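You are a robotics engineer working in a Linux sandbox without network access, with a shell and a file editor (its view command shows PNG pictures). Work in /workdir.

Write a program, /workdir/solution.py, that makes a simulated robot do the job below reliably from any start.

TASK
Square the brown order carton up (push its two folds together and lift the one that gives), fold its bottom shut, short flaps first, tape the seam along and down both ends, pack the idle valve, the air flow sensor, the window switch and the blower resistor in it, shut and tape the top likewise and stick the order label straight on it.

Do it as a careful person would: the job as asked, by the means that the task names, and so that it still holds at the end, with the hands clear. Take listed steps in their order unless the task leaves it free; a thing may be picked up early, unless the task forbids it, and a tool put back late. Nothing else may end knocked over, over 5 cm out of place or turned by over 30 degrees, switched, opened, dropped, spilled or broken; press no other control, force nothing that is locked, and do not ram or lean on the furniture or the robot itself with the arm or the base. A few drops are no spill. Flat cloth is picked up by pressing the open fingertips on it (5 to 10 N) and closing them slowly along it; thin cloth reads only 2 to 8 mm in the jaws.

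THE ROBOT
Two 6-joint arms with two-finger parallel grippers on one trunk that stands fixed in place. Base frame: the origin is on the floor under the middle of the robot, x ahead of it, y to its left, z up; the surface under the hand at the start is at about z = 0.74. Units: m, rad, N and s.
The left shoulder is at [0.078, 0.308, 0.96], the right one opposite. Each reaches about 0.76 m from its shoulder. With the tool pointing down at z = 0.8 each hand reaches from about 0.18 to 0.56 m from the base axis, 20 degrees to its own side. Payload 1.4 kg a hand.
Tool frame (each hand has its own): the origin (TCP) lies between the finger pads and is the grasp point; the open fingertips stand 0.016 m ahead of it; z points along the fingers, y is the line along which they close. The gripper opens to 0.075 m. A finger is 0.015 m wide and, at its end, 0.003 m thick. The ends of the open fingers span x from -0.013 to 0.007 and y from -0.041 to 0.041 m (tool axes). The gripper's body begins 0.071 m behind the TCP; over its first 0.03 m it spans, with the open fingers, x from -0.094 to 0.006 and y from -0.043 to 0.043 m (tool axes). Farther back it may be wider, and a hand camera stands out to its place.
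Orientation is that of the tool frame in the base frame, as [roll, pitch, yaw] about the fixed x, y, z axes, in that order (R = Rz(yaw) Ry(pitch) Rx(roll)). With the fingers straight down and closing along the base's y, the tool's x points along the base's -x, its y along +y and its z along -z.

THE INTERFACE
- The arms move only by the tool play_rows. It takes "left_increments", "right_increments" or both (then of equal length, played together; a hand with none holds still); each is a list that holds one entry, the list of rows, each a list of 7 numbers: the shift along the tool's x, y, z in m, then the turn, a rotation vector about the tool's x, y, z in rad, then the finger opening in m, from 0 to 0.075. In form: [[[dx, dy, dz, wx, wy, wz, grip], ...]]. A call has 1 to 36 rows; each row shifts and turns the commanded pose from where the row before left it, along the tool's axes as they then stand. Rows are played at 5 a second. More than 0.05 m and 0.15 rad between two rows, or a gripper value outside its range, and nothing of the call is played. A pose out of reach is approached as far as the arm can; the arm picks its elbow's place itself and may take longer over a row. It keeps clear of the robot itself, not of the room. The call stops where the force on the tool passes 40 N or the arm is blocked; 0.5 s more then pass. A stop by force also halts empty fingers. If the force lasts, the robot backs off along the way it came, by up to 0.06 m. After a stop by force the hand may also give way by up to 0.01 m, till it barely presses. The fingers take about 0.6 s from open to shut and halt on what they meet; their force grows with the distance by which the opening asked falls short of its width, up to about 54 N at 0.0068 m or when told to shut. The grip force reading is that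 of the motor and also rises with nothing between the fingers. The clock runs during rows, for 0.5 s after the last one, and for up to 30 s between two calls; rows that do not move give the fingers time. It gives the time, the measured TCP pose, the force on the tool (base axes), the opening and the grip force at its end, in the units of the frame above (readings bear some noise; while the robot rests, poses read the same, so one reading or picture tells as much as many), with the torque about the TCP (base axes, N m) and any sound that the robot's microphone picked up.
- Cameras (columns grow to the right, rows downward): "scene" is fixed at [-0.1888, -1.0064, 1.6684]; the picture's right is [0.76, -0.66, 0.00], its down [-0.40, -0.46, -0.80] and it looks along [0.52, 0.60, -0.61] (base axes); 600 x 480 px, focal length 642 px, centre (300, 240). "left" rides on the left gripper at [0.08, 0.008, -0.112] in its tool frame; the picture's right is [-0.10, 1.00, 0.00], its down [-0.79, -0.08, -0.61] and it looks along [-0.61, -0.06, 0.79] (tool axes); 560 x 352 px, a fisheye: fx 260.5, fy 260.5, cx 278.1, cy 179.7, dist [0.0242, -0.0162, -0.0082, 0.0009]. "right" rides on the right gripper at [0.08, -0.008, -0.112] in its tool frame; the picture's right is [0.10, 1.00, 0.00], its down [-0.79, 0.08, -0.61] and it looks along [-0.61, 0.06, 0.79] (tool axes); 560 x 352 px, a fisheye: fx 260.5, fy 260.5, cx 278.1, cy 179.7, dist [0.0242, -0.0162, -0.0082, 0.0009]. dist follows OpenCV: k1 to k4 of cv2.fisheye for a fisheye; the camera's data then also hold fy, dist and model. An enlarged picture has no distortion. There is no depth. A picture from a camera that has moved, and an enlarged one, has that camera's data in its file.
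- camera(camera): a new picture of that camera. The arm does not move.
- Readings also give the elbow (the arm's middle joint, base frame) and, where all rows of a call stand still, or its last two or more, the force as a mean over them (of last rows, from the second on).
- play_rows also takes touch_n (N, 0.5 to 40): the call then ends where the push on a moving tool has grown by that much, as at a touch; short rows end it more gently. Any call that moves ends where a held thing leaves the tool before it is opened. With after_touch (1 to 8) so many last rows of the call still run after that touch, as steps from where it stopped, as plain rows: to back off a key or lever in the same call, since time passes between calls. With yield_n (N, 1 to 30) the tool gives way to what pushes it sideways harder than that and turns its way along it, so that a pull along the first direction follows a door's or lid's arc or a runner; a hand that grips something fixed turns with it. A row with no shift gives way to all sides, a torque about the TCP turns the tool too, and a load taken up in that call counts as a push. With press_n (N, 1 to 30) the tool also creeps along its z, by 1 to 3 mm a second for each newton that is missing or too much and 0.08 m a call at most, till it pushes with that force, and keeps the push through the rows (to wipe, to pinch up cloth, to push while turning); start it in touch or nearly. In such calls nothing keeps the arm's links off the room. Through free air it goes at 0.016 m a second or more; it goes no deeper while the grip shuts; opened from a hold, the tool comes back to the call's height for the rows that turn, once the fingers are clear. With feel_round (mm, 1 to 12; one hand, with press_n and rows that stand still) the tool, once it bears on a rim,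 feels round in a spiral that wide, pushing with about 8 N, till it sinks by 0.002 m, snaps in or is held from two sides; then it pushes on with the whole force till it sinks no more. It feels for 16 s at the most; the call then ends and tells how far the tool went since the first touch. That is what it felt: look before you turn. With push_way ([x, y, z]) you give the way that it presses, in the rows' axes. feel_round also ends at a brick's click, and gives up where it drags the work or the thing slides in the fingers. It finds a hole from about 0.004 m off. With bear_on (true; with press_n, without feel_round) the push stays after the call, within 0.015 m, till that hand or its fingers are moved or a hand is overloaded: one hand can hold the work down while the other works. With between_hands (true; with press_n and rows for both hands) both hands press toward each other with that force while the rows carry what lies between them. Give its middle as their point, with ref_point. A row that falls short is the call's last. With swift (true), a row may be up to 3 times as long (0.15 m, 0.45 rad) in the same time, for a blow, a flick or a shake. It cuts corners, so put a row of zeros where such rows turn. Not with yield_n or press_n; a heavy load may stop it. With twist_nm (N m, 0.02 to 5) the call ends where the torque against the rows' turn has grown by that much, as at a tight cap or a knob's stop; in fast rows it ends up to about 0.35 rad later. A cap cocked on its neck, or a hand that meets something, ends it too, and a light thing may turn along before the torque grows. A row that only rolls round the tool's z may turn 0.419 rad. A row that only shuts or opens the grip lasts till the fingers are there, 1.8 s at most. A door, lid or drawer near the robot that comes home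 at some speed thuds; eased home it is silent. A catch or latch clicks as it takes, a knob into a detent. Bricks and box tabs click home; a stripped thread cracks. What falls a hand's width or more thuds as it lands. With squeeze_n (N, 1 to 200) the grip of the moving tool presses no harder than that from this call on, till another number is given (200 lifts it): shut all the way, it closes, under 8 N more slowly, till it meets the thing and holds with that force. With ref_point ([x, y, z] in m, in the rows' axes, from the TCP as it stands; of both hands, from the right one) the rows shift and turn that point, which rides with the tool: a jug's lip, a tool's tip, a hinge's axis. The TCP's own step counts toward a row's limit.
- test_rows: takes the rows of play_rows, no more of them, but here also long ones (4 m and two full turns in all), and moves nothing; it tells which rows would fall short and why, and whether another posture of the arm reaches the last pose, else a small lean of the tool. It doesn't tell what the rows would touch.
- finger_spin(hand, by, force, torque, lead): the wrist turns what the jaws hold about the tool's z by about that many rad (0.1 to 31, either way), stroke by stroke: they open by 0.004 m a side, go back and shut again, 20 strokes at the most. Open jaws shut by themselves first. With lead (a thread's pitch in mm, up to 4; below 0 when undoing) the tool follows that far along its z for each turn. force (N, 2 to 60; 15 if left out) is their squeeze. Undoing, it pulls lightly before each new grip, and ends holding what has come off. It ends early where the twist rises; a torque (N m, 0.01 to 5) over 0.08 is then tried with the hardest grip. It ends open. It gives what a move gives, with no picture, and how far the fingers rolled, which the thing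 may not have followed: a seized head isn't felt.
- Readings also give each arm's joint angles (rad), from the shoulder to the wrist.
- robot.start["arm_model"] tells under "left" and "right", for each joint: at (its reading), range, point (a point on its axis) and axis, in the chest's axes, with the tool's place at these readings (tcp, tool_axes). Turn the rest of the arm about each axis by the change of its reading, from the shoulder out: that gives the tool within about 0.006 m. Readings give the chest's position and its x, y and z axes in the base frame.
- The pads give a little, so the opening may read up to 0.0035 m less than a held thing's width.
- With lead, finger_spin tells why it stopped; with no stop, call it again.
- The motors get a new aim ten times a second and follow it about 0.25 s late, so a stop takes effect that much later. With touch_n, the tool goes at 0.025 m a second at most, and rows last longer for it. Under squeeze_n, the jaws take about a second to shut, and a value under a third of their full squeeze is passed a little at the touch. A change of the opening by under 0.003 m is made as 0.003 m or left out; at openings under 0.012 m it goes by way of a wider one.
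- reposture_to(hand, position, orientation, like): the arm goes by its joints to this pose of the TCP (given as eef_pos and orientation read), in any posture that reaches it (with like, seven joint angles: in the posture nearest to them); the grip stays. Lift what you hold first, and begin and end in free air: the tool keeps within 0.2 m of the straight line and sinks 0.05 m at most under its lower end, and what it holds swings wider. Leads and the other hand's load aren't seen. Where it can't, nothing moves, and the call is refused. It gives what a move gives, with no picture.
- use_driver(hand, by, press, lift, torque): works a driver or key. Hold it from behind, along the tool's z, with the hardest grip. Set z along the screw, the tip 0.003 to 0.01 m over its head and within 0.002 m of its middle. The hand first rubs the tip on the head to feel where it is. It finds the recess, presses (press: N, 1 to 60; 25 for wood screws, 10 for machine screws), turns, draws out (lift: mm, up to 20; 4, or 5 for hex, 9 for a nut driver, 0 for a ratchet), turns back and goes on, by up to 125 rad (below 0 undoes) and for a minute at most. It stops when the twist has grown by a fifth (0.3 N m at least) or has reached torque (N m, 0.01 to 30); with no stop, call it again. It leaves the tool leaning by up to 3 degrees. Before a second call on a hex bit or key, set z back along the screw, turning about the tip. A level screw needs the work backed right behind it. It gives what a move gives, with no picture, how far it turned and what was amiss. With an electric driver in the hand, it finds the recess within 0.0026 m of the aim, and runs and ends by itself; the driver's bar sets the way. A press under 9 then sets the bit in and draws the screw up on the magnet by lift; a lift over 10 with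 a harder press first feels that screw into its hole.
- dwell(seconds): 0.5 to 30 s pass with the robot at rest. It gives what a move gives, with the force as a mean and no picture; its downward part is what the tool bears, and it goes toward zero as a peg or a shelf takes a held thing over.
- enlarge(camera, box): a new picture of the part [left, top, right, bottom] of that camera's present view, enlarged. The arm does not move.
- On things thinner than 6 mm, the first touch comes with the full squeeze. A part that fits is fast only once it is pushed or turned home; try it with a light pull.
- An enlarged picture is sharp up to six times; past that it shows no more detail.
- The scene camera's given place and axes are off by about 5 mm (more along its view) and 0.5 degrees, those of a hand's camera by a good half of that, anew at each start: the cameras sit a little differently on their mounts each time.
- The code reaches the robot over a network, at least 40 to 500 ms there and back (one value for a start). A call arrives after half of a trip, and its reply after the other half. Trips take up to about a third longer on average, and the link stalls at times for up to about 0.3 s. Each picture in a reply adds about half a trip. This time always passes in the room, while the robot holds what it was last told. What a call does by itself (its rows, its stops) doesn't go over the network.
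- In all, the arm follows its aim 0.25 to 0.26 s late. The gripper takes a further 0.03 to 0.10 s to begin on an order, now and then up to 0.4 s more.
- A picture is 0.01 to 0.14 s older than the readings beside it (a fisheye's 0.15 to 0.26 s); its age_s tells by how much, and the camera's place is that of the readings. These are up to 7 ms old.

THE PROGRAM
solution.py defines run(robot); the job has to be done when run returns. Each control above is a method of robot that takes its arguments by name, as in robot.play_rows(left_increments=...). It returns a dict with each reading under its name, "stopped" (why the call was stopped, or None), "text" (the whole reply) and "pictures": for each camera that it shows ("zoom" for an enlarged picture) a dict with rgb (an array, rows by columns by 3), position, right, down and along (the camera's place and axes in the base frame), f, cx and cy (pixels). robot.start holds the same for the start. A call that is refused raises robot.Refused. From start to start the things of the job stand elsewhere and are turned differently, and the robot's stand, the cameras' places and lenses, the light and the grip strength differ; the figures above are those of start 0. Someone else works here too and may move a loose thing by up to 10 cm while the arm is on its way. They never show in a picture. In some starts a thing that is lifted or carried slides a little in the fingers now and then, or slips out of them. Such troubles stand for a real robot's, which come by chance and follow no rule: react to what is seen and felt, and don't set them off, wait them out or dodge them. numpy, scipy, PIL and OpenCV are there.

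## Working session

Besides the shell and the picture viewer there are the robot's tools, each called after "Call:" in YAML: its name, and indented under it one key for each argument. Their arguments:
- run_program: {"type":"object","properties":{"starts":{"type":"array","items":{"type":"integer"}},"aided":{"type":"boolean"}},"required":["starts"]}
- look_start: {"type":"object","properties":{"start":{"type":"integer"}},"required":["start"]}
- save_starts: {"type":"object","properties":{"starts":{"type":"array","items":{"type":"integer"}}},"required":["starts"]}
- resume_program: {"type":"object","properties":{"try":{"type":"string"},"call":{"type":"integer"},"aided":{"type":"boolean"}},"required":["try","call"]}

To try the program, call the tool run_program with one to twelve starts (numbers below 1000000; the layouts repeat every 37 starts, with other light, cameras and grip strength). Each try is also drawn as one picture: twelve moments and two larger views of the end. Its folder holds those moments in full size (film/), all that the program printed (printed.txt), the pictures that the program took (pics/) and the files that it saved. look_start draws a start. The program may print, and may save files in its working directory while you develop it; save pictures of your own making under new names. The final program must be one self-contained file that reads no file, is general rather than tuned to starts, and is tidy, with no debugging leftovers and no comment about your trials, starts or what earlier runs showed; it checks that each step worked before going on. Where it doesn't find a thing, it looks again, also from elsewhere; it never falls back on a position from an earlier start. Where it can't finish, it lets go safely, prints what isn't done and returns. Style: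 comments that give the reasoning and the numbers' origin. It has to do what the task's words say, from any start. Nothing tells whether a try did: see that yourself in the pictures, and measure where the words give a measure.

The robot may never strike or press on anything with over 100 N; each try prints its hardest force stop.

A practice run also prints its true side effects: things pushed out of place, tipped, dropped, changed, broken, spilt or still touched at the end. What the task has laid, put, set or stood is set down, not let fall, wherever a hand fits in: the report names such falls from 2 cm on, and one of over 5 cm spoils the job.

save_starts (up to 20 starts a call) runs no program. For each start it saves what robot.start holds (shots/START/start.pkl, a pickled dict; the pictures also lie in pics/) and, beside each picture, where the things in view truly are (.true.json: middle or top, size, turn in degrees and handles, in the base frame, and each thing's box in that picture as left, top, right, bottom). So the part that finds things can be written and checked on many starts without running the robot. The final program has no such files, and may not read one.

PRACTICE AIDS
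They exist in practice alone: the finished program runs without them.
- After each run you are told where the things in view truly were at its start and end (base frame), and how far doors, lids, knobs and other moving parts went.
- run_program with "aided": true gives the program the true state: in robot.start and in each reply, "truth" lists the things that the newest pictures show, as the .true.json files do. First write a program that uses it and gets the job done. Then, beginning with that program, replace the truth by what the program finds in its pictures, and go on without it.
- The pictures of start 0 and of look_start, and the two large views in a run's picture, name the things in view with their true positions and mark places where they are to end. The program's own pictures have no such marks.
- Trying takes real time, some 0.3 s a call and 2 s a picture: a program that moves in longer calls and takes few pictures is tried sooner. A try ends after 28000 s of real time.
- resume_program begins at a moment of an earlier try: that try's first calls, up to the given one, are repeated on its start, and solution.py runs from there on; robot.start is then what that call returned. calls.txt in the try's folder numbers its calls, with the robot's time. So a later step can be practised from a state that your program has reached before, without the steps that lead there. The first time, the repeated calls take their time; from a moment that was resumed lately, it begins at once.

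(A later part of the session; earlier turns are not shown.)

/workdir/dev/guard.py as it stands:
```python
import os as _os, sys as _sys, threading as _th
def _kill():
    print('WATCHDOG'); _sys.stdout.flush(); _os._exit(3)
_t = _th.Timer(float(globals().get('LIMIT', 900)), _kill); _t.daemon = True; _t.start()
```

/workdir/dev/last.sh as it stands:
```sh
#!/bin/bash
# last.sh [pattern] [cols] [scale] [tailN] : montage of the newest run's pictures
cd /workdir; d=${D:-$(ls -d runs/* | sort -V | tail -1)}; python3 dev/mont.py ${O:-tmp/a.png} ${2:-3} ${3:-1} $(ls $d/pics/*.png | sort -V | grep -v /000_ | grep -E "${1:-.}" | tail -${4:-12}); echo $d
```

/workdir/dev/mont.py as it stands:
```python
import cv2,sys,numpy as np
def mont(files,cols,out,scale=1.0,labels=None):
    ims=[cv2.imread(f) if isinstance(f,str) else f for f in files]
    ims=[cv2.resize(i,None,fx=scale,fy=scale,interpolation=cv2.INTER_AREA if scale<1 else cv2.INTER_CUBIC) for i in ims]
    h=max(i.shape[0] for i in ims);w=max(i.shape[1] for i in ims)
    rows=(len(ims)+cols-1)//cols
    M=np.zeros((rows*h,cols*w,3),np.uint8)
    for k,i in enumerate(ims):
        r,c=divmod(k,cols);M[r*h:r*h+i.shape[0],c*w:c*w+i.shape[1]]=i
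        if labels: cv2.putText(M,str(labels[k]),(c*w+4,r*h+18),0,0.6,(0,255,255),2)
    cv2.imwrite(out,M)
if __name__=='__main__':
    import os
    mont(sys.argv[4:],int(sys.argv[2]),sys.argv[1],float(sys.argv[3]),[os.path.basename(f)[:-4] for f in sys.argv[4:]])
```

Call:
resume_program:
  try: "023_start12"
  call: 129
  aided: true

```text
start 12: the program crashed; ended at 191 s after 47 calls; force stops 0; side effects: wj carton left bottom is still touched; picture: runs/028_start12/film.png
truly, at the start (base frame, m): idle valve middle [0.483, 0.214, 0.759], turned 80.0 degrees; brown order carton inside top [0.418, 0.004, 0.829], turned -80.0 degrees; air flow sensor middle [0.234, 0.353, 0.754], turned 81.0 degrees; window switch middle [0.346, 0.389, 0.756], turned 45.0 degrees; blower resistor middle [0.275, 0.27, 0.756], turned 174.0 degrees; order label middle [0.566, 0.279, 0.816], turned -80.0 degrees; brown order carton front bottom flap middle [0.37, -0.005, 0.743], turned to 0.0 degrees (shut 90.0, open 0.0); brown order carton left bottom flap middle [0.367, 0.03, 0.749], turned to 0.0 degrees (shut 90.0, open 0.0); brown order carton back bottom flap middle [0.4, -0.172, 0.752], turned to 0.0 degrees (shut 90.0, open 0.0); brown order carton left wall middle [0.456, 0.046, 0.749], turned to 2.0 degrees (shut 90.0, open 0.0); brown order carton right bottom flap middle [0.41, -0.206, 0.746], turned to -0.0 degrees (shut 90.0, open 0.0); brown order carton back wall middle [0.492, -0.155, 0.752], turned to 178.0 degrees (shut 90.0, open 0.0); brown order carton right wall middle [0.498, -0.19, 0.746], turned to 2.0 degrees (shut 90.0, open 0.0); brown order carton left top flap middle [0.544, 0.062, 0.749], turned to 0.0 degrees (shut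 90.0, open 0.0); brown order carton front top flap middle [0.554, 0.028, 0.743], turned to 0.0 degrees (shut 90.0, open 0.0); label feeder middle [0.592, 0.284, 0.778], turned -80.0 degrees
truly, at the end (base frame, m): brown order carton middle [0.428, -0.017, 0.877], turned -148.0 degrees; idle valve middle [0.483, 0.223, 0.759], turned 93.0 degrees; air flow sensor middle [0.234, 0.353, 0.754], turned 81.0 degrees; window switch middle [0.346, 0.389, 0.756], turned 45.0 degrees; blower resistor middle [0.275, 0.27, 0.756], turned 174.0 degrees; order label middle [0.566, 0.28, 0.816], turned -80.0 degrees; brown order carton left bottom flap middle [0.569, -0.031, 0.967], turned to 0.3 degrees (shut 90.0, open 0.0); brown order carton left wall middle [0.569, -0.031, 0.877], turned to 83.9 degrees (shut 90.0, open 0.0); brown order carton front bottom flap middle [0.428, -0.017, 0.971], turned to 1.0 degrees (shut 90.0, open 0.0); brown order carton back bottom flap middle [0.504, -0.174, 0.971], turned to -1.4 degrees (shut 90.0, open 0.0); brown order carton back wall middle [0.503, -0.173, 0.877], turned to 96.1 degrees (shut 90.0, open 0.0); brown order carton left top flap middle [0.568, -0.032, 0.787], turned to 1.2 degrees (shut 90.0, open 0.0); brown order carton right bottom flap middle [0.37, -0.155, 0.966], turned to 12.8 degrees (shut 90.0, open 0.0); brown order carton front top flap middle [0.428, -0.017, 0.783], turned to 0.9 degrees (shut 90.0, open 0.0); brown order carton back top flap middle [0.503, -0.174, 0.783], turned to -0.5 degrees (shut 90.0, open 0.0); brown order carton right wall middle [0.362, -0.159, 0.877], turned to 83.9 degrees (shut 90.0, open 0.0)
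truly, parts that move: brown order carton front bottom flap turns from 90 (shut) to 0 (open) degrees: 0 at the start, 0 to 1 on the way, 1 at the end; brown order carton left bottom flap turns from 90 (shut) to 0 (open) degrees: 0 at the start, 0 to 4.9 on the way, 0.3 at the end; brown order carton back bottom flap turns from 90 (shut) to 0 (open) degrees: 0 at the start, -1.4 to 0.1 on the way, -1.4 at the end; brown order carton left wall turns from 90 (shut) to 0 (open) degrees: 2 at the start, 2 to 94.1 on the way, 83.9 at the end; brown order carton right bottom flap turns from 90 (shut) to 0 (open) degrees: -0 at the start, -3 to 24.1 on the way, 12.8 at the end; brown order carton back wall turns from 90 (shut) to 0 (open) degrees: 178 at the start, 85.9 to 178 on the way, 96.1 at the end; brown order carton right wall turns from 90 (shut) to 0 (open) degrees: 2 at the start, 2 to 94.1 on the way, 83.9 at the end; brown order carton left top flap turns from 90 (shut) to 0 (open) degrees: 0 at the start, 0 to 1.2 on the way, 1.2 at the end
 bbf=-0 fbf=1 lbf=-0 rbf=24 btf=-1 ftf=1 rtf=-0 bw=96 lw=84 rw=84
      box [ 0.4256 -0.1106  0.8773] x [-0.89 -0.46  0.  ] yaw -152.4 z [ 0. -0. -1.] n 10 res 7.3
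 right t=170.1 aim [ 0.3503 -0.1488  0.9284] err mm [3.4 0.3 6.6] dq [-0.  -0.8 -0.5 -0.1 -0.4  0.2] F [3.7 1.7 4.2] gap 0.0 31.2
   t=170.1 bbf=-1 fbf=1 lbf=-0 rbf=20 btf=-1 ftf=1 rtf=-0 bw=96 lw=84 rw=84
      box [ 0.4816 -0.0849  0.8773] x [-0.88 -0.47  0.  ] yaw -151.7 z [ 0. -0. -1.] n 10 res 7.0
 right t=172.7 aim [ 0.3359 -0.156   0.8833] err mm [4.4 1.1 3.9] dq [-0.  -0.6 -0.1 -0.7 -0.2  0. ] F [2.3 1.  0. ] gap 0.0 31.0
   t=172.7 bbf=-1 fbf=1 lbf=-0 rbf=13 btf=-1 ftf=1 rtf=-0 bw=96 lw=84 rw=84
      box [ 0.4919 -0.0804  0.8773] x [-0.87 -0.48  0.  ] yaw -151.0 z [ 0. -0. -1.] n 10 res 6.7
   t=175.8 bbf=-1 fbf=1 lbf=-0 rbf=13 btf=-1 ftf=1 rtf=-0 bw=96 lw=84 rw=84
      box [ 0.5004 -0.0764  0.8773] x [-0.87 -0.49  0.  ] yaw -150.6 z [ 0. -0. -1.] n 10 res 7.1
 right t=184.8 aim [ 0.6095 -0.0149  0.9952] err mm [4.2 3.2 9.9] dq [ 0.1 -0.5  0.2 -1.9  0.  -0.1] F [8.4 5.  2.7] gap 0.0 31.2
   t=184.8 bbf=-1 fbf=1 lbf=3 rbf=13 btf=-1 ftf=1 ltf=1 bw=96 lw=84 rw=84
      box [ 0.4923 -0.0802  0.8774] x [-0.87 -0.49 -0.  ] yaw -150.6 z [-0.  0. -1.] n 10 res 6.2
 right t=186.9 aim [ 0.5759 -0.0339  0.9779] err mm [10.2  6.4 26.3] dq [ 0.1 -1.1 -0.8 -3.  -0.1  0. ] F [5.9 4.4 4.3] gap 0.0 30.7
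   t=186.9 bbf=-1 fbf=1 lbf=5 rbf=13 btf=-0 ftf=1 ltf=1 bw=96 lw=84 rw=84
      box [ 0.4673 -0.0935  0.8774] x [-0.87 -0.49 -0.  ] yaw -150.6 z [-0.  0. -1.] n 10 res 6.4
 right t=190.2 aim [ 0.5568 -0.0446  0.9338] err mm [31.5 18.4 65. ] dq [ 0.1 -3.2 -2.3 -7.5  0.3  0.1] F [-5.6 -3.1  5.6] gap 0.0 31.4
   t=190.2 bbf=-1 fbf=1 lbf=0 rbf=13 btf=-0 ftf=1 ltf=1 bw=96 lw=84 rw=84
      box [ 0.4648 -0.0949  0.8774] x [-0.87 -0.5  -0.  ] yaw -150.3 z [-0.  0. -1.] n 10 res 6.8
Traceback (most recent call last):
  File "solution.py", line 497, in run
    for A in ([0,8,15],[30,45],[60,75,90],[105,120,135]): g.line({'right':P(A)},pace=.008);rep(g,'right');B=box_true(g)
                                                          ~~~~~~^^^^^^^^^^^^^^^^^^^^^^^^^^
  File "solution.py", line 287, in line
    raise Failed("the %s arm cannot reach" % side)
<run_path>.Failed: the right arm cannot reach
```

```bash
cd /workdir && head -8 runs/028*/printed.txt | cut -c1-170;  dev/last.sh 'left' 4 .6 16
```

```text
 right t=147.6 aim [ 0.4079 -0.239   0.9894] err mm [-0.4  3.   0.3] dq [ 0.3 -0.2  0.2 -0.2  0.3  0.6] F [ 3.9 -0.1  2.2] gap 0.0031 19.6
   t=156.7 bbf=0 fbf=1 lbf=-0 rbf=-1 btf=-1 ftf=1 rtf=-0 bw=100 lw=80 rw=80
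      box [ 0.4102 -0.119   0.8773] x [-0.9  -0.45  0.  ] yaw -153.5 z [ 0.   -0.01 -1.  ] n 10 res 10.5
SAVED turned after call 137 t=157
 right t=165.5 aim [ 0.2988 -0.1744  0.9837] err mm [0.8 0.6 2.5] dq [ 0.1 -0.4 -0.2 -0.1 -0.  -0.2] F [-5.3 -1.6 -1.5] gap 0.0 31.5
   t=165.5 bbf=0 fbf=1 lbf=-0 rbf=4 btf=-1 ftf=1 rtf=-0 bw=100 lw=80 rw=80
      box [ 0.4206 -0.1132  0.8773] x [-0.89 -0.45  0.  ] yaw -153.5 z [ 0.   -0.01 -1.  ] n 10 res 10.5
 right t=167.6 aim [ 0.3311 -0.1584  0.9694] err mm [-0.4 -1.2  9.9] dq [-0.  -1.6 -0.5  0.6 -0.2  0.1] F [-5.3 -1.7  3.7] gap 0.0 30.9
runs/028_start12
```

View /workdir/tmp/a.png

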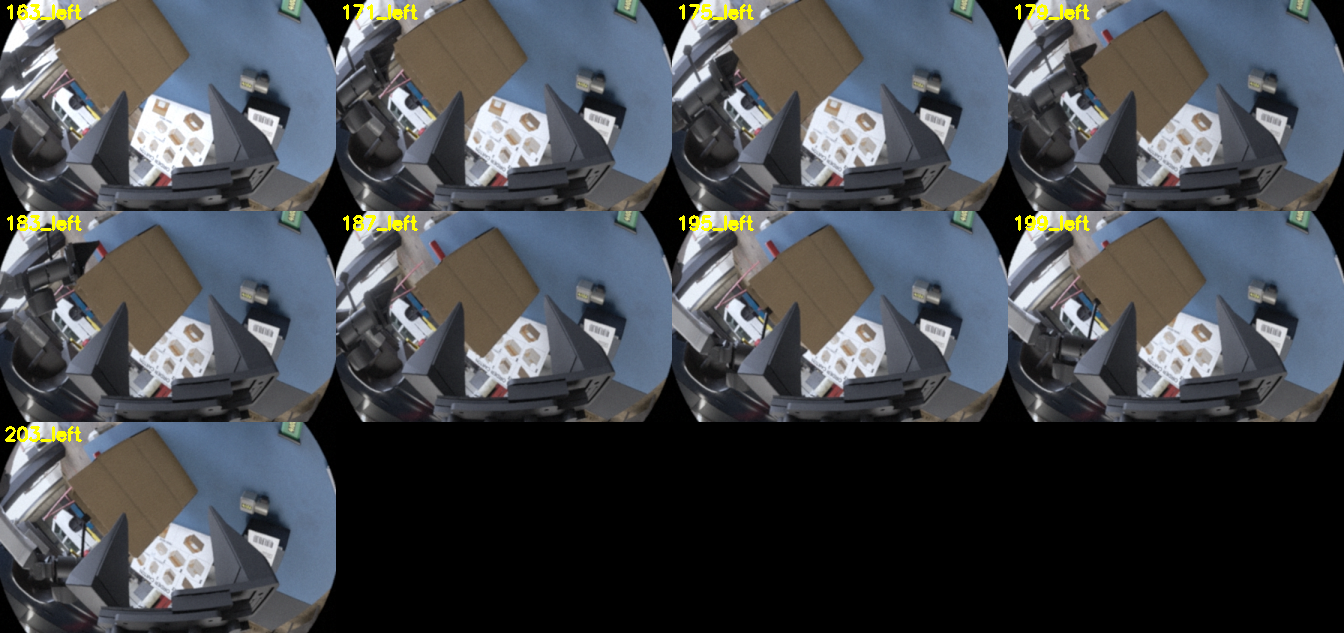

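```bash
cd /workdir; ls; ls dev runs; wc -l dev/*.py; cat dev/mk.sh; cat dev/m_kin.py
```

```text
__pycache__
dev
pics
runs
shots
solution.py
start0
tmp
dev:
base.py
dbg.py
dry.py
guard.py
kin.py
last.sh
lay.py
m_arm.py
m_body.py
m_kin.py
mk.sh
mont.py
off.py
x_fold.py
x_gun.py

runs:
003_start0
004_start2
005_start12
006_start12
007_start12
008_start12
008_start15
009_start12
010_start12
011_start12
012_start12
013_start12
014_start12
015_start12
016_start12
017_start12
018_start12
019_start12
020_start12
021_start12
022_start12
023_start12
024_start12
025_start12
026_start12
027_start12
028_start12
  121 dev/base.py
   85 dev/dbg.py
   28 dev/dry.py
    4 dev/guard.py
   81 dev/kin.py
   24 dev/lay.py
  150 dev/m_arm.py
   53 dev/m_body.py
  164 dev/m_kin.py
   14 dev/mont.py
   18 dev/off.py
   10 dev/x_fold.py
    6 dev/x_gun.py
  758 total
#!/bin/bash
# usage: mk.sh mod1 mod2 ... (stdin = experiment)
cd /workdir; (for m in "$@"; do cat dev/$m.py; echo; done; cat; cat dev/guard.py) > solution.py; python3 -m py_compile solution.py
import numpy as np
import cv2
from scipy.optimize import least_squares, minimize
from scipy.spatial.transform import Rotation

LEFT, RIGHT = SIDES = ("left", "right")
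X, Y, Z = np.eye(3)


class Failed(Exception):
    """A step did not work and could not be put right."""


# ------------------------------------------------------------------ geometry

def length(v):
    return np.linalg.norm(v, axis=-1)


def unit(v):
    v = np.asarray(v, float)
    return v / (length(v)[..., None] + 1e-12)


def dot(a, b):
    return (np.asarray(a) * b).sum(-1)


def cross(a, b):
    a, b = np.asarray(a), np.asarray(b)
    return a[..., [1, 2, 0]] * b[..., [2, 0, 1]] - a[..., [2, 0, 1]] * b[..., [1, 2, 0]]


def turn_by(vector):
    return cv2.Rodrigues(np.asarray(vector, float))[0]


def turn_of(R):
    return Rotation.from_matrix(R).as_rotvec()


def rot(axis, degrees):
    return turn_by(unit(axis) * np.radians(degrees))


def pose(p=(0, 0, 0), R=np.eye(3)):
    T = np.zeros(np.broadcast_shapes(np.shape(p)[:-1], np.shape(R)[:-2]) + (4, 4))
    T[..., :3, :3], T[..., :3, 3], T[..., 3, 3] = R, p, 1
    return T


def inv(T):
    return pose(-T[:3, :3].T @ T[:3, 3], T[:3, :3].T)


def at(T, points):
    return np.asarray(points, float) @ T[:3, :3].T + T[:3, 3]


def frame_zx(z, x):
    z = unit(z)
    x = unit(x - z * dot(z, x)[..., None])
    return np.stack([x, cross(z, x), z + 0 * x], -1)


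def frame_zy(z, y):
    return frame_zx(z, cross(y, z))


def between(A, B, t):
    turn = turn_of(A[:3, :3].T @ B[:3, :3])
    return pose(A[:3, 3] * (1 - t) + B[:3, 3] * t, A[:3, :3] @ turn_by(turn * t))


def apart(A, B):
    """Distance and angle between two poses."""
    cosine = (np.trace(A[:3, :3].T @ B[:3, :3]) - 1) / 2
    return np.linalg.norm(A[:3, 3] - B[:3, 3]), np.arccos(np.clip(cosine, -1, 1))


def heading(v):
    return np.degrees(np.arctan2(v[1], v[0]))


def wrap(degrees, period=360):
    return (degrees + period / 2) % period - period / 2


# ------------------------------------------------------------------ kinematics
# Lengths and ranges are those of robot.start["arm_model"]: a turntable, three
# pitch joints in one upright plane, then the wrist's yaw and roll.

FOOT = {LEFT: np.array([0.06, 0.3, 0.96]), RIGHT: np.array([0.06, -0.3, 0.96])}
SHOULDER, UPPER, FORE, WRIST = 0.02, 0.264, 0.2523, 0.074
FORE_BEND = np.arctan2(0.06, 0.245)
WRIST_IN_TOOL = np.array([-0.044, 0, -0.1663])
LOW = np.array([-2.58, -1.536, 0.035, -1.536, -1.536, -2.059])
HIGH = np.array([2.58, 2.059, 3.054, 1.536, 1.536, 2.059])
TIP = np.array([0, 0, 0.016])
OPEN = 0.075


def arm_plane(q1):
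    """Unit vectors along and across the upright plane that the arm works in."""
    zero = np.zeros_like(q1)
    return np.stack([np.cos(q1), np.sin(q1), zero], -1), np.stack([-np.sin(q1), np.cos(q1), zero], -1)


def inverse(side, T):
    """Joint angles for one tool pose or many, and the room left to the nearest limit (rad; 0.1 m of reach is 1)."""
    x, z = T[..., :3, 0], T[..., :3, 2]
    wrist = T[..., :3, :3] @ WRIST_IN_TOOL + T[..., :3, 3] - FOOT[side]
    q1 = np.arctan2(wrist[..., 1], wrist[..., 0])
    out, across = arm_plane(q1)
    pitch = np.arctan2(dot(z, out), z[..., 2]) % (2 * np.pi)
    q5 = np.arcsin(np.clip(dot(z, across), -1, 1))
    x0 = np.cos(pitch)[..., None] * out - np.sin(pitch)[..., None] * Z
    q6 = np.arctan2(dot(cross(x0, x), z), dot(x0, x))
    r = dot(wrist, out) - WRIST * np.sin(pitch) - SHOULDER
    h = wrist[..., 2] - WRIST * np.cos(pitch)
    span = np.hypot(r, h)
    bend = np.arccos(np.clip((span ** 2 - UPPER ** 2 - FORE ** 2) / (2 * UPPER * FORE), -1, 1))
    q2 = np.arctan2(r, h) - np.arctan2(FORE * np.sin(bend), UPPER + FORE * np.cos(bend))
    q3 = bend + FORE_BEND
    q = np.stack([q1, q2, q3, pitch - q2 - q3, q5, q6], -1)
    return q, np.minimum(np.minimum(q - LOW, HIGH - q).min(-1), 10 * (UPPER + FORE - span))


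def skeleton(side, q):
    """Tool pose, and a point and the axis of each joint, for one set of joint angles or many."""
    q = np.asarray(q, float)
    out, across = arm_plane(q[..., 0])
    q2, q3, q4, q5, q6 = (q[..., k, None] for k in range(1, 6))

    def lean(angle):
        return np.sin(angle) * out + np.cos(angle) * Z

    pitch = q2 + q3 + q4
    shoulder = FOOT[side] + SHOULDER * out
    elbow = shoulder + UPPER * lean(q2)
    cuff = elbow + FORE * lean(q2 + q3 - FORE_BEND)
    wrist = cuff + WRIST * lean(pitch)
    z = np.cos(q5) * lean(pitch) + np.sin(q5) * across
    x0 = lean(pitch + np.pi / 2)
    x = np.cos(q6) * x0 + np.sin(q6) * cross(z, x0)
    R = np.stack([x, cross(z, x), z], -1)
    points = np.stack([FOOT[side] + 0 * out, shoulder, elbow, cuff, wrist, wrist], -2)
    axes = np.stack([Z + 0 * out, across, across, across, -x0, z], -2)
    return pose(wrist - R @ WRIST_IN_TOOL, R), points, axes


def forward(side, q):
    return skeleton(side, q)[0]


def lever(side, q, point):
    """How a point of the tool moves with each joint (6 x 3)."""
    T, points, axes = skeleton(side, q)
    return cross(axes, at(T, point) - points)


def held_at(point, R, in_tool=TIP):
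    """The tool pose that puts a point of the tool, by default the fingertips, there."""
    return pose(np.asarray(point, float) - R @ in_tool, R)
```

```bash
cd /workdir; cat dev/m_arm.py dev/m_body.py dev/dbg.py dev/x_fold.py dev/x_gun.py dev/dry.py
```

```text
# ------------------------------------------------------------------ moving the soft arms
# Each joint is a spring with dry friction. Both figures come from the lag of the
# joint readings behind the command, set against the force and torque readings.

STIFFNESS = np.array([80.0, 80, 80, 10, 10, 10])


def friction_lag(q):
    return np.radians([0.38, max(0.3, 1.0 + 0.9 * np.sin(q[1])), 1.05, 0.9, 0.8, 0.67])


class Arm:
    """Where one arm is meant to be, and the command that gets it there."""

    def __init__(self, side, readings):
        self.side, self.readings = side, readings
        self.q = self.joints
        self.sent = self.tool
        self.sliding = np.zeros(6)            # the way each joint last went, -1 to 1
        self.trim = np.zeros(6)               # what the spring model leaves unexplained
        self.push, self.push_at = np.zeros(3), TIP
        self.weight, self.weight_at = 0.0, TIP
        self.grip = float(np.clip(self.gap, 0, OPEN))
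        self.load = np.zeros((0, 4))          # balls (x, y, z, radius) round what it holds

    @property
    def tool(self):
        turn = Rotation.from_euler("xyz", self.readings[self.side + "_orientation"])
        return pose(self.readings[self.side + "_eef_pos"], turn.as_matrix())

    @property
    def joints(self):
        return inverse(self.side, self.tool)[0]

    @property
    def tip(self):
        return at(self.tool, TIP)

    @property
    def aim(self):
        return forward(self.side, self.q)

    @property
    def gap(self):
        return self.readings[self.side + "_finger_gap"]

    @property
    def force(self):
        return np.array(self.readings[self.side + "_ft_force"])

    def command(self, q, push):
        """The pose to send so that friction, load and push leave the joints at q."""
        self.sliding = np.clip(self.sliding + (q - self.q) / np.radians(0.25), -1, 1)
        self.q, self.push = q, push
        torque = lever(self.side, q, self.push_at) @ push + lever(self.side, q, self.weight_at) @ (self.weight * Z)
        ahead = q + friction_lag(q) * self.sliding + self.trim + torque / STIFFNESS
        return forward(self.side, np.clip(ahead, LOW + [0, 0, 0.3, 0.005, 0.005, 0.005], HIGH - 0.005))


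class Arms:
    """Plays joint paths and straight lines on one arm or both."""

    def __init__(self, robot):
        self.robot = robot
        self.readings = dict(robot.start)
        self.arm = {side: Arm(side, self.readings) for side in SIDES}

    def call(self, control, **arguments):
        reply = getattr(self.robot, control)(**arguments)
        self.readings.update(reply)
        return reply

    def play(self, paths, push=None, grip=None, **options):
        """paths: joint angles by side, one per row. push: the force to exert at the end, or one per row."""
        count = max(len(path) for path in paths.values())
        targets = {}
        for side, path in paths.items():
            arm = self.arm[side]
            arm.grip = (grip or {}).get(side, arm.grip)
            forces = np.asarray((push or {}).get(side, arm.push), float)
            if forces.ndim == 1:
                forces = np.linspace(arm.push, forces, count + 1)[1:]
            path = list(path) + [path[-1]] * (count - len(path))
            targets[side] = [arm.command(q, force) for q, force in zip(path, forces)]
        rows = {side: [] for side in paths}
        for k in range(count):
            # A row may span 0.05 m and 0.15 rad at most.
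            steps = [np.divide(apart(self.arm[side].sent, targets[side][k]), (0.048, 0.145)) for side in paths]
            pieces = int(1 + np.max(steps))
            for side in paths:
                arm = self.arm[side]
                begin = arm.sent
                for piece in range(1, pieces + 1):
                    T = between(begin, targets[side][k], piece / pieces)
                    step, arm.sent = inv(arm.sent) @ T, T
                    rows[side].append([float(v) for v in (*step[:3, 3], *turn_of(step[:3, :3]), arm.grip)])
        for first in range(0, max(map(len, rows.values())), 36):
            part = {side + "_increments": [rows[side][first:first + 36]] for side in paths}
            reply = self.call("play_rows", **part, **options)
            stop = reply["stopped"] or ("out of reach" if "out of reach" in reply["text"] else None)
            if stop:
                # After a stop the robot takes its present pose as the command.
                for side in paths:
                    arm = self.arm[side]
                    arm.q, arm.sent, arm.sliding, arm.push = arm.joints, arm.tool, np.zeros(6), np.zeros(3)
                return stop
        return None

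    def line(self, ways, pace=0.025, rest=0, **options):
        """Straight lines through the poses given by side, at pace metres a row."""
        ways = {side: way if isinstance(way, list) else [way] for side, way in ways.items()}
        paths = {side: [] for side in ways}
        now = {side: self.arm[side].aim for side in ways}
        for k in range(max(map(len, ways.values()))):
            goal = {side: way[min(k, len(way) - 1)] for side, way in ways.items()}
            count = int(1 + np.max([np.divide(apart(now[side], goal[side]), (pace, 4 * pace)) for side in ways]))
            for side in ways:
                for i in range(1, count + 1):
                    q, room = inverse(side, between(now[side], goal[side], i / count))
                    if room < -0.1:
                        raise Failed("the %s arm cannot reach" % side)
                    paths[side].append(np.clip(q, LOW, HIGH))
            now = goal
        return self.play({side: path + path[-1:] * rest for side, path in paths.items()}, **options)

    def stay(self, sides, rows=2, **options):
        return self.play({side: [self.arm[side].q] * rows for side in sides}, **options)

    def set_grip(self, side, opening, rows=4, **options):
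        return self.stay([side], rows, grip={side: opening}, **options)

    def settle(self, *sides, within=0.0015):
        """In free air: trim the command until the joints read what they should."""
        for _ in range(3):
            off = [side for side in sides if np.linalg.norm(
                at(self.arm[side].tool, self.arm[side].push_at) - at(self.arm[side].aim, self.arm[side].push_at)) > within]
            if not off:
                return
            for side in off:
                arm = self.arm[side]
                short = arm.q - arm.joints
                wrong = np.abs(short) > np.radians(0.12)
                onward = wrong & (short * arm.sliding > 0.8 * np.abs(short))
                arm.trim = np.clip(arm.trim + short * np.where(onward, 1.0, 0.5 * wrong), -0.06, 0.06)
                arm.sliding = np.where(wrong, np.sign(short), arm.sliding)
            self.stay(off)

    def wait(self, seconds):
        self.call("dwell", seconds=seconds)

# ------------------------------------------------------------------ what may collide
# The arm and hand are a set of balls, everything else is boxes.

# One finger: x, distance outward from its pad, z and radius. It is a triangular
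# plate, straight along its +x edge and thickening towards the palm.
FINGER = np.array([[0.000, 0.000, 0.010, 0.006], [-0.008, 0.001, -0.006, 0.009], [-0.003, 0.006, -0.026, 0.010],
                   [-0.031, 0.006, -0.026, 0.011], [-0.008, 0.012, -0.053, 0.016], [-0.045, 0.012, -0.053, 0.018],
                   [-0.078, 0.010, -0.063, 0.016]])
# Palm, motor, camera stalk and camera: x, y, z and radius.
PALM = np.array([[-0.044, 0, -0.092, 0.049], [-0.044, 0, -0.135, 0.036], [0.010, 0, -0.138, 0.014],
                 [0.048, 0, -0.132, 0.014], [0.088, 0, -0.125, 0.028]])


def hand_balls(opening):
    fingers = [(FINGER + [0, opening / 2, 0, 0]) * [1, sign, 1, 1] for sign in (1, -1)]
    return np.vstack([np.stack(fingers, 1).reshape(-1, 4), PALM])


def body_balls(side, q, opening, load=np.zeros((0, 4))):
    """Centres (... x n x 3) and radii of the balls of hand, load and arm; the two fingertips come first."""
    T, points, axes = skeleton(side, q)
    riding = np.vstack([hand_balls(opening), load])
    shoulder, elbow, cuff, wrist = (points[..., k, :] for k in range(1, 5))
    # The forearm is cranked: it leaves the elbow 0.06 m off the joint.
    chord = unit(cuff - elbow)
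    crank = cuff - 0.245 * (np.cos(FORE_BEND) * chord + np.sin(FORE_BEND) * cross(axes[..., 1, :], chord))
    links = [(wrist, 0.04), (wrist + 0.062 * axes[..., 4, :], 0.044), (cuff, 0.048), (elbow, 0.06)]
    links += [(cuff + t * (crank - cuff), 0.042) for t in (0.2, 0.4, 0.6, 0.8, 1.0)]
    links += [(shoulder + t * (elbow - shoulder), 0.048) for t in (0.0, 0.25, 0.5, 0.75)]
    centres = np.concatenate([riding[:, :3] @ np.swapaxes(T[..., :3, :3], -1, -2) + T[..., None, :3, 3],
                              np.stack([centre for centre, _ in links], -2)], -2)
    return centres, np.concatenate([riding[:, 3], [radius for _, radius in links]])


class Box:
    """A box, given by a frame and its lowest and highest corner in that frame."""

    def __init__(self, frame, low, high):
        self.frame = frame @ pose((np.asarray(low) + high) / 2)
        self.half = (np.asarray(high) - low) / 2

    def distance(self, points):
        """Below 0 inside."""
        beyond = np.abs((points - self.frame[:3, 3]) @ self.frame[:3, :3]) - self.half
        return length(np.maximum(beyond, 0)) + np.minimum(beyond.max(-1), 0)

    def corners(self):
        return at(self.frame, np.array([[x, y, z] for x in (-1, 1) for y in (-1, 1) for z in (-1, 1)]) * self.half)


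# The beam that carries both arms, and the mast behind them, as the scene camera shows them.
TRUNK = [Box(pose(), (-0.1, -0.44, 0.77), (0.17, 0.44, 0.85)), Box(pose(), (-0.1, -0.06, 0), (0.02, 0.06, 1.7))]
import pickle, time
np.set_printoptions(precision=4, suppress=True, linewidth=200)
TRUTH = {}
_call0 = Arms.call
NCALL = [0]
def _take(r):
    for t in r.get('truth', []): TRUTH[t['name'].replace('brown order carton ', '')] = t
def _call(self, control, **a):
    r = _call0(self, control, **a); NCALL[0] += 1
    _take(r)
    if control in ('play_rows', 'dwell'):
        for l in r['text'].split('\n'):
            if l.strip() and not l.startswith(('clock', 'left_', 'right_', 'chest', 'left joints', 'right joints', 'truth')): print('   >> [%d]' % NCALL[0], l[:200])
    return r
Arms.call = _call
_init0 = Arms.__init__
def _init(self, robot):
    _take(robot.start)
    if 'left_eef_pos' not in robot.start: robot.start.update(robot.dwell(seconds=.5)); NCALL[0] += 1
    _init0(self, robot)
Arms.__init__ = _init
def save(g, name='state', **extra):
    d = {k: v for k, v in g.__dict__.items() if k != 'robot'}
    pickle.dump((d, extra, NCALL[0]), open(name + '.pkl', 'wb')); print('SAVED', name, 'after call', NCALL[0], 't=%.0f' % g.readings['clock'])
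def rep(g, h, tag=''):
    a = g.arm[h]; m = a.tool; c = a.aim
    print(tag, h, 't=%.1f' % g.readings['clock'], 'aim', at(c, a.push_at), 'err mm', ((at(m, a.push_at) - at(c, a.push_at)) * 1000).round(1), 'dq', np.degrees(a.joints - a.q).round(1), 'F', a.force, 'gap', a.gap, g.readings[h + '_finger_force'])
def cam(g, c): return g.call('camera', camera=c)['pictures'][c]
def fproj(p, P):
    d = np.asarray(P) - p['position']; x, y, z = d @ p['right'], d @ p['down'], d @ p['along']
    if p.get('model') != 'fisheye': return np.stack([x / z * p['f'] + p['cx'], y / z * p['f'] + p['cy']], -1)
    r = np.hypot(x, y) + 1e-12; t = np.arctan2(r, z); k = p['dist']
    t = t * (1 + k[0] * t**2 + k[1] * t**4 + k[2] * t**6 + k[3] * t**8)
    return np.stack([x / r * t * p['f'] + p['cx'], y / r * t * p['fy'] + p['cy']], -1)
_SC = []
def zoomat(g, P, w=150):
    if not _SC: _SC.append(cam(g, 'scene'))
    c = np.clip(fproj(_SC[0], P), [w / 2, w * .4], [600 - w / 2, 480 - w * .4])
    return g.call('enlarge', camera='scene', box=[int(b) for b in (c[0] - w / 2, c[1] - w * .4, c[0] + w / 2, c[1] + w * .4)])['pictures']['zoom']
def hzoom(g, h, P, w=200):
    c = np.clip(fproj(cam(g, h), P), [w / 2, w * .4], [560 - w / 2, 352 - w * .4])
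    return g.call('enlarge', camera=h, box=[int(b) for b in (c[0] - w / 2, c[1] - w * .4, c[0] + w / 2, c[1] + w * .4)])['pictures']['zoom']
def angles(g, c='scene'):
    TRUTH.clear(); cam(g, c)
    short = lambda k: ''.join(w[0] for w in k.split())
    t = TRUTH.get('inside', {})
    print('   t=%.1f' % g.readings['clock'], ' '.join('%s=%.0f' % (short(k), t['now']) for k, t in sorted(TRUTH.items(), key=lambda x: x[0].split()[::-1]) if 'now' in t), t.get('top'), t.get('yaw'))
def save(g, name='state', **extra):
    def flat(v):
        if type(v).__module__ == Arms.__module__ and hasattr(v, '__dict__'): return ('__obj__', type(v).__name__, {k: flat(x) for k, x in v.__dict__.items() if k not in ('robot', 'readings')})
        if isinstance(v, dict): return {k: flat(x) for k, x in v.items()}
        if isinstance(v, list): return [flat(x) for x in v]
        return v
    pickle.dump((flat(g)[2], extra, NCALL[0]), open(name + '.pkl', 'wb')); print('SAVED', name, 'after call', NCALL[0], 't=%.0f' % g.readings['clock'])
def load(g, run, name='state'):
    def back(v):
        if isinstance(v, tuple) and len(v) == 3 and isinstance(v[0], str) and v[0] == '__obj__':
            o = object.__new__(globals()[v[1]]); o.__dict__.update(back(v[2])); return o
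        if isinstance(v, dict): return {k: back(x) for k, x in v.items()}
        if isinstance(v, list): return [back(x) for x in v]
        return v
    d, extra, n = pickle.load(open('/workdir/runs/%s/%s.pkl' % (run, name), 'rb'))
    g.__dict__.update(back(d)); NCALL[0] += n
    for a in g.arm.values(): a.readings = g.readings
    return extra
def box_true(g,guess=None):
    """box frame from the truth of whatever is in view: origin mid walls, x along, z bottom->top"""
    TRUTH.clear()
    for c in ('scene','left','right'): cam(g,c)
    short = lambda k: ''.join(w[0] for w in k.split())
    print('   t=%.1f' % g.readings['clock'], ' '.join('%s=%.0f' % (short(k), t['now']) for k, t in sorted(TRUTH.items(), key=lambda x: x[0].split()[::-1]) if 'now' in t))
    return box_of(TRUTH)
def box_of(TRUTH):
    M={'left wall':None}
    A=[];B=[]
    for w,(x,y,h) in {'front':(0,.085,.0505),'back':(0,-.085,.0505),'left':(-.12,0,.0465),'right':(.12,0,.0465)}.items():
        if w+' wall' in TRUTH: A.append([x,y,0]);B.append(TRUTH[w+' wall']['centre'])
        for e,s in (('bottom',-1),('top',1)):
            k='%s %s flap'%(w,e)
            if k in TRUTH: A.append([x,y,s*h]);B.append(TRUTH[k]['pivot'])
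    A=np.array(A,float);B=np.array(B)
    if len(A)<3: return None
    R=Rotation.align_vectors(B-B.mean(0),A-A.mean(0))[0].as_matrix();T=pose(B.mean(0)-R@A.mean(0),R)
    print('      box',T[:3,3],'x',T[:3,0].round(2),'yaw %.1f'%heading(T[:3,0]),'z',T[:3,2].round(2),'n',len(A),'res %.1f'%(1000*length(at(T,A)-B).max()))
    return T
def fold_path(hinge,inw,R_of,angles,over=.024,press=.007):
    """R_of(a) -> (R, slope of the finger edge in the fold plane, deg)"""
    out=[]
    for a in angles:
        R,sl=R_of(max(a,0)); k=np.radians(max(a,0)); d=inw*np.sin(k)+Z*np.cos(k); n=-inw*np.cos(k)+Z*np.sin(k)
        e=np.radians(min(sl,90-a))
        dr=.02 if a<0 else -np.interp(a,[0,25,60],[press,press,0])
        p=hinge+(.085+dr)*d-over*(inw*np.cos(e)+Z*np.sin(e))+.002*n
        out.append((p,R))
    return out
ROLLER=np.array([.141,-.050,0])
def gun_pose(roller,t,alpha):
    a=np.radians(alpha); n=-Z*np.cos(a)-t*np.sin(a); R=frame_zx(np.cross(Z,t),n)
    return pose(roller-R@ROLLER,R)
def grasp_T(beta,x=-.05,z=-.003):
    b=np.radians(beta); return pose([x,-.0175,z],frame_zy([np.cos(b),0,-np.sin(b)],Y))
import pickle,sys,io,contextlib,os,traceback
src=open('/workdir/solution.py').read(); src=src[:src.index('import os as _os')] if 'import os as _os' in src else src
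ns={'__name__':'sol'}; exec(compile(src,'/workdir/solution.py','exec'),ns); np=ns['np']
st=pickle.load(open('/workdir/shots/%s/start.pkl'%(sys.argv[1] if len(sys.argv)>1 else 12),'rb'))
class Fake:
    start=st
    class Refused(Exception): pass
low=[]
def call(self,control,**a):
    for h,arm in self.arm.items():
        T=arm.aim; self.readings[h+'_eef_pos']=T[:3,3]; self.readings[h+'_orientation']=ns['Rotation'].from_matrix(T[:3,:3]).as_euler('xyz'); self.readings[h+'_finger_gap']=arm.grip
    return dict(self.readings,stopped=None,text='',pictures=dict(st['pictures'],zoom=st['pictures']['scene']))
ns['Arms'].call=call; ns['save']=lambda *a,**k:None
play0=ns['Arms'].play
def play(self,paths,**k):
    for h,p in paths.items():
        q,m=ns['inverse'](h,ns['forward'](h,np.array(p)))
        if m.min()<.03: low.append('line %d %s room %.2f q %s'%([f for f in traceback.extract_stack() if f.name=='run'][-1].lineno,h,m.min(),np.degrees(q[m.argmin()]).round()))
    return play0(self,paths,**k)
ns['Arms'].play=play
load0=ns['load']; E={}
def load(*a,**k): E.update(load0(*a,**k)); return E
ns['load']=load; ns['box_true']=lambda g,guess=None:E.__setitem__('B',guess if guess is not None else E['B']) or E['B']
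try:
    with contextlib.redirect_stdout(io.StringIO()): ns['run'](Fake())
    print('dry ok')
except Exception: print(traceback.format_exc()[-900:])
print('\n'.join(low))
```

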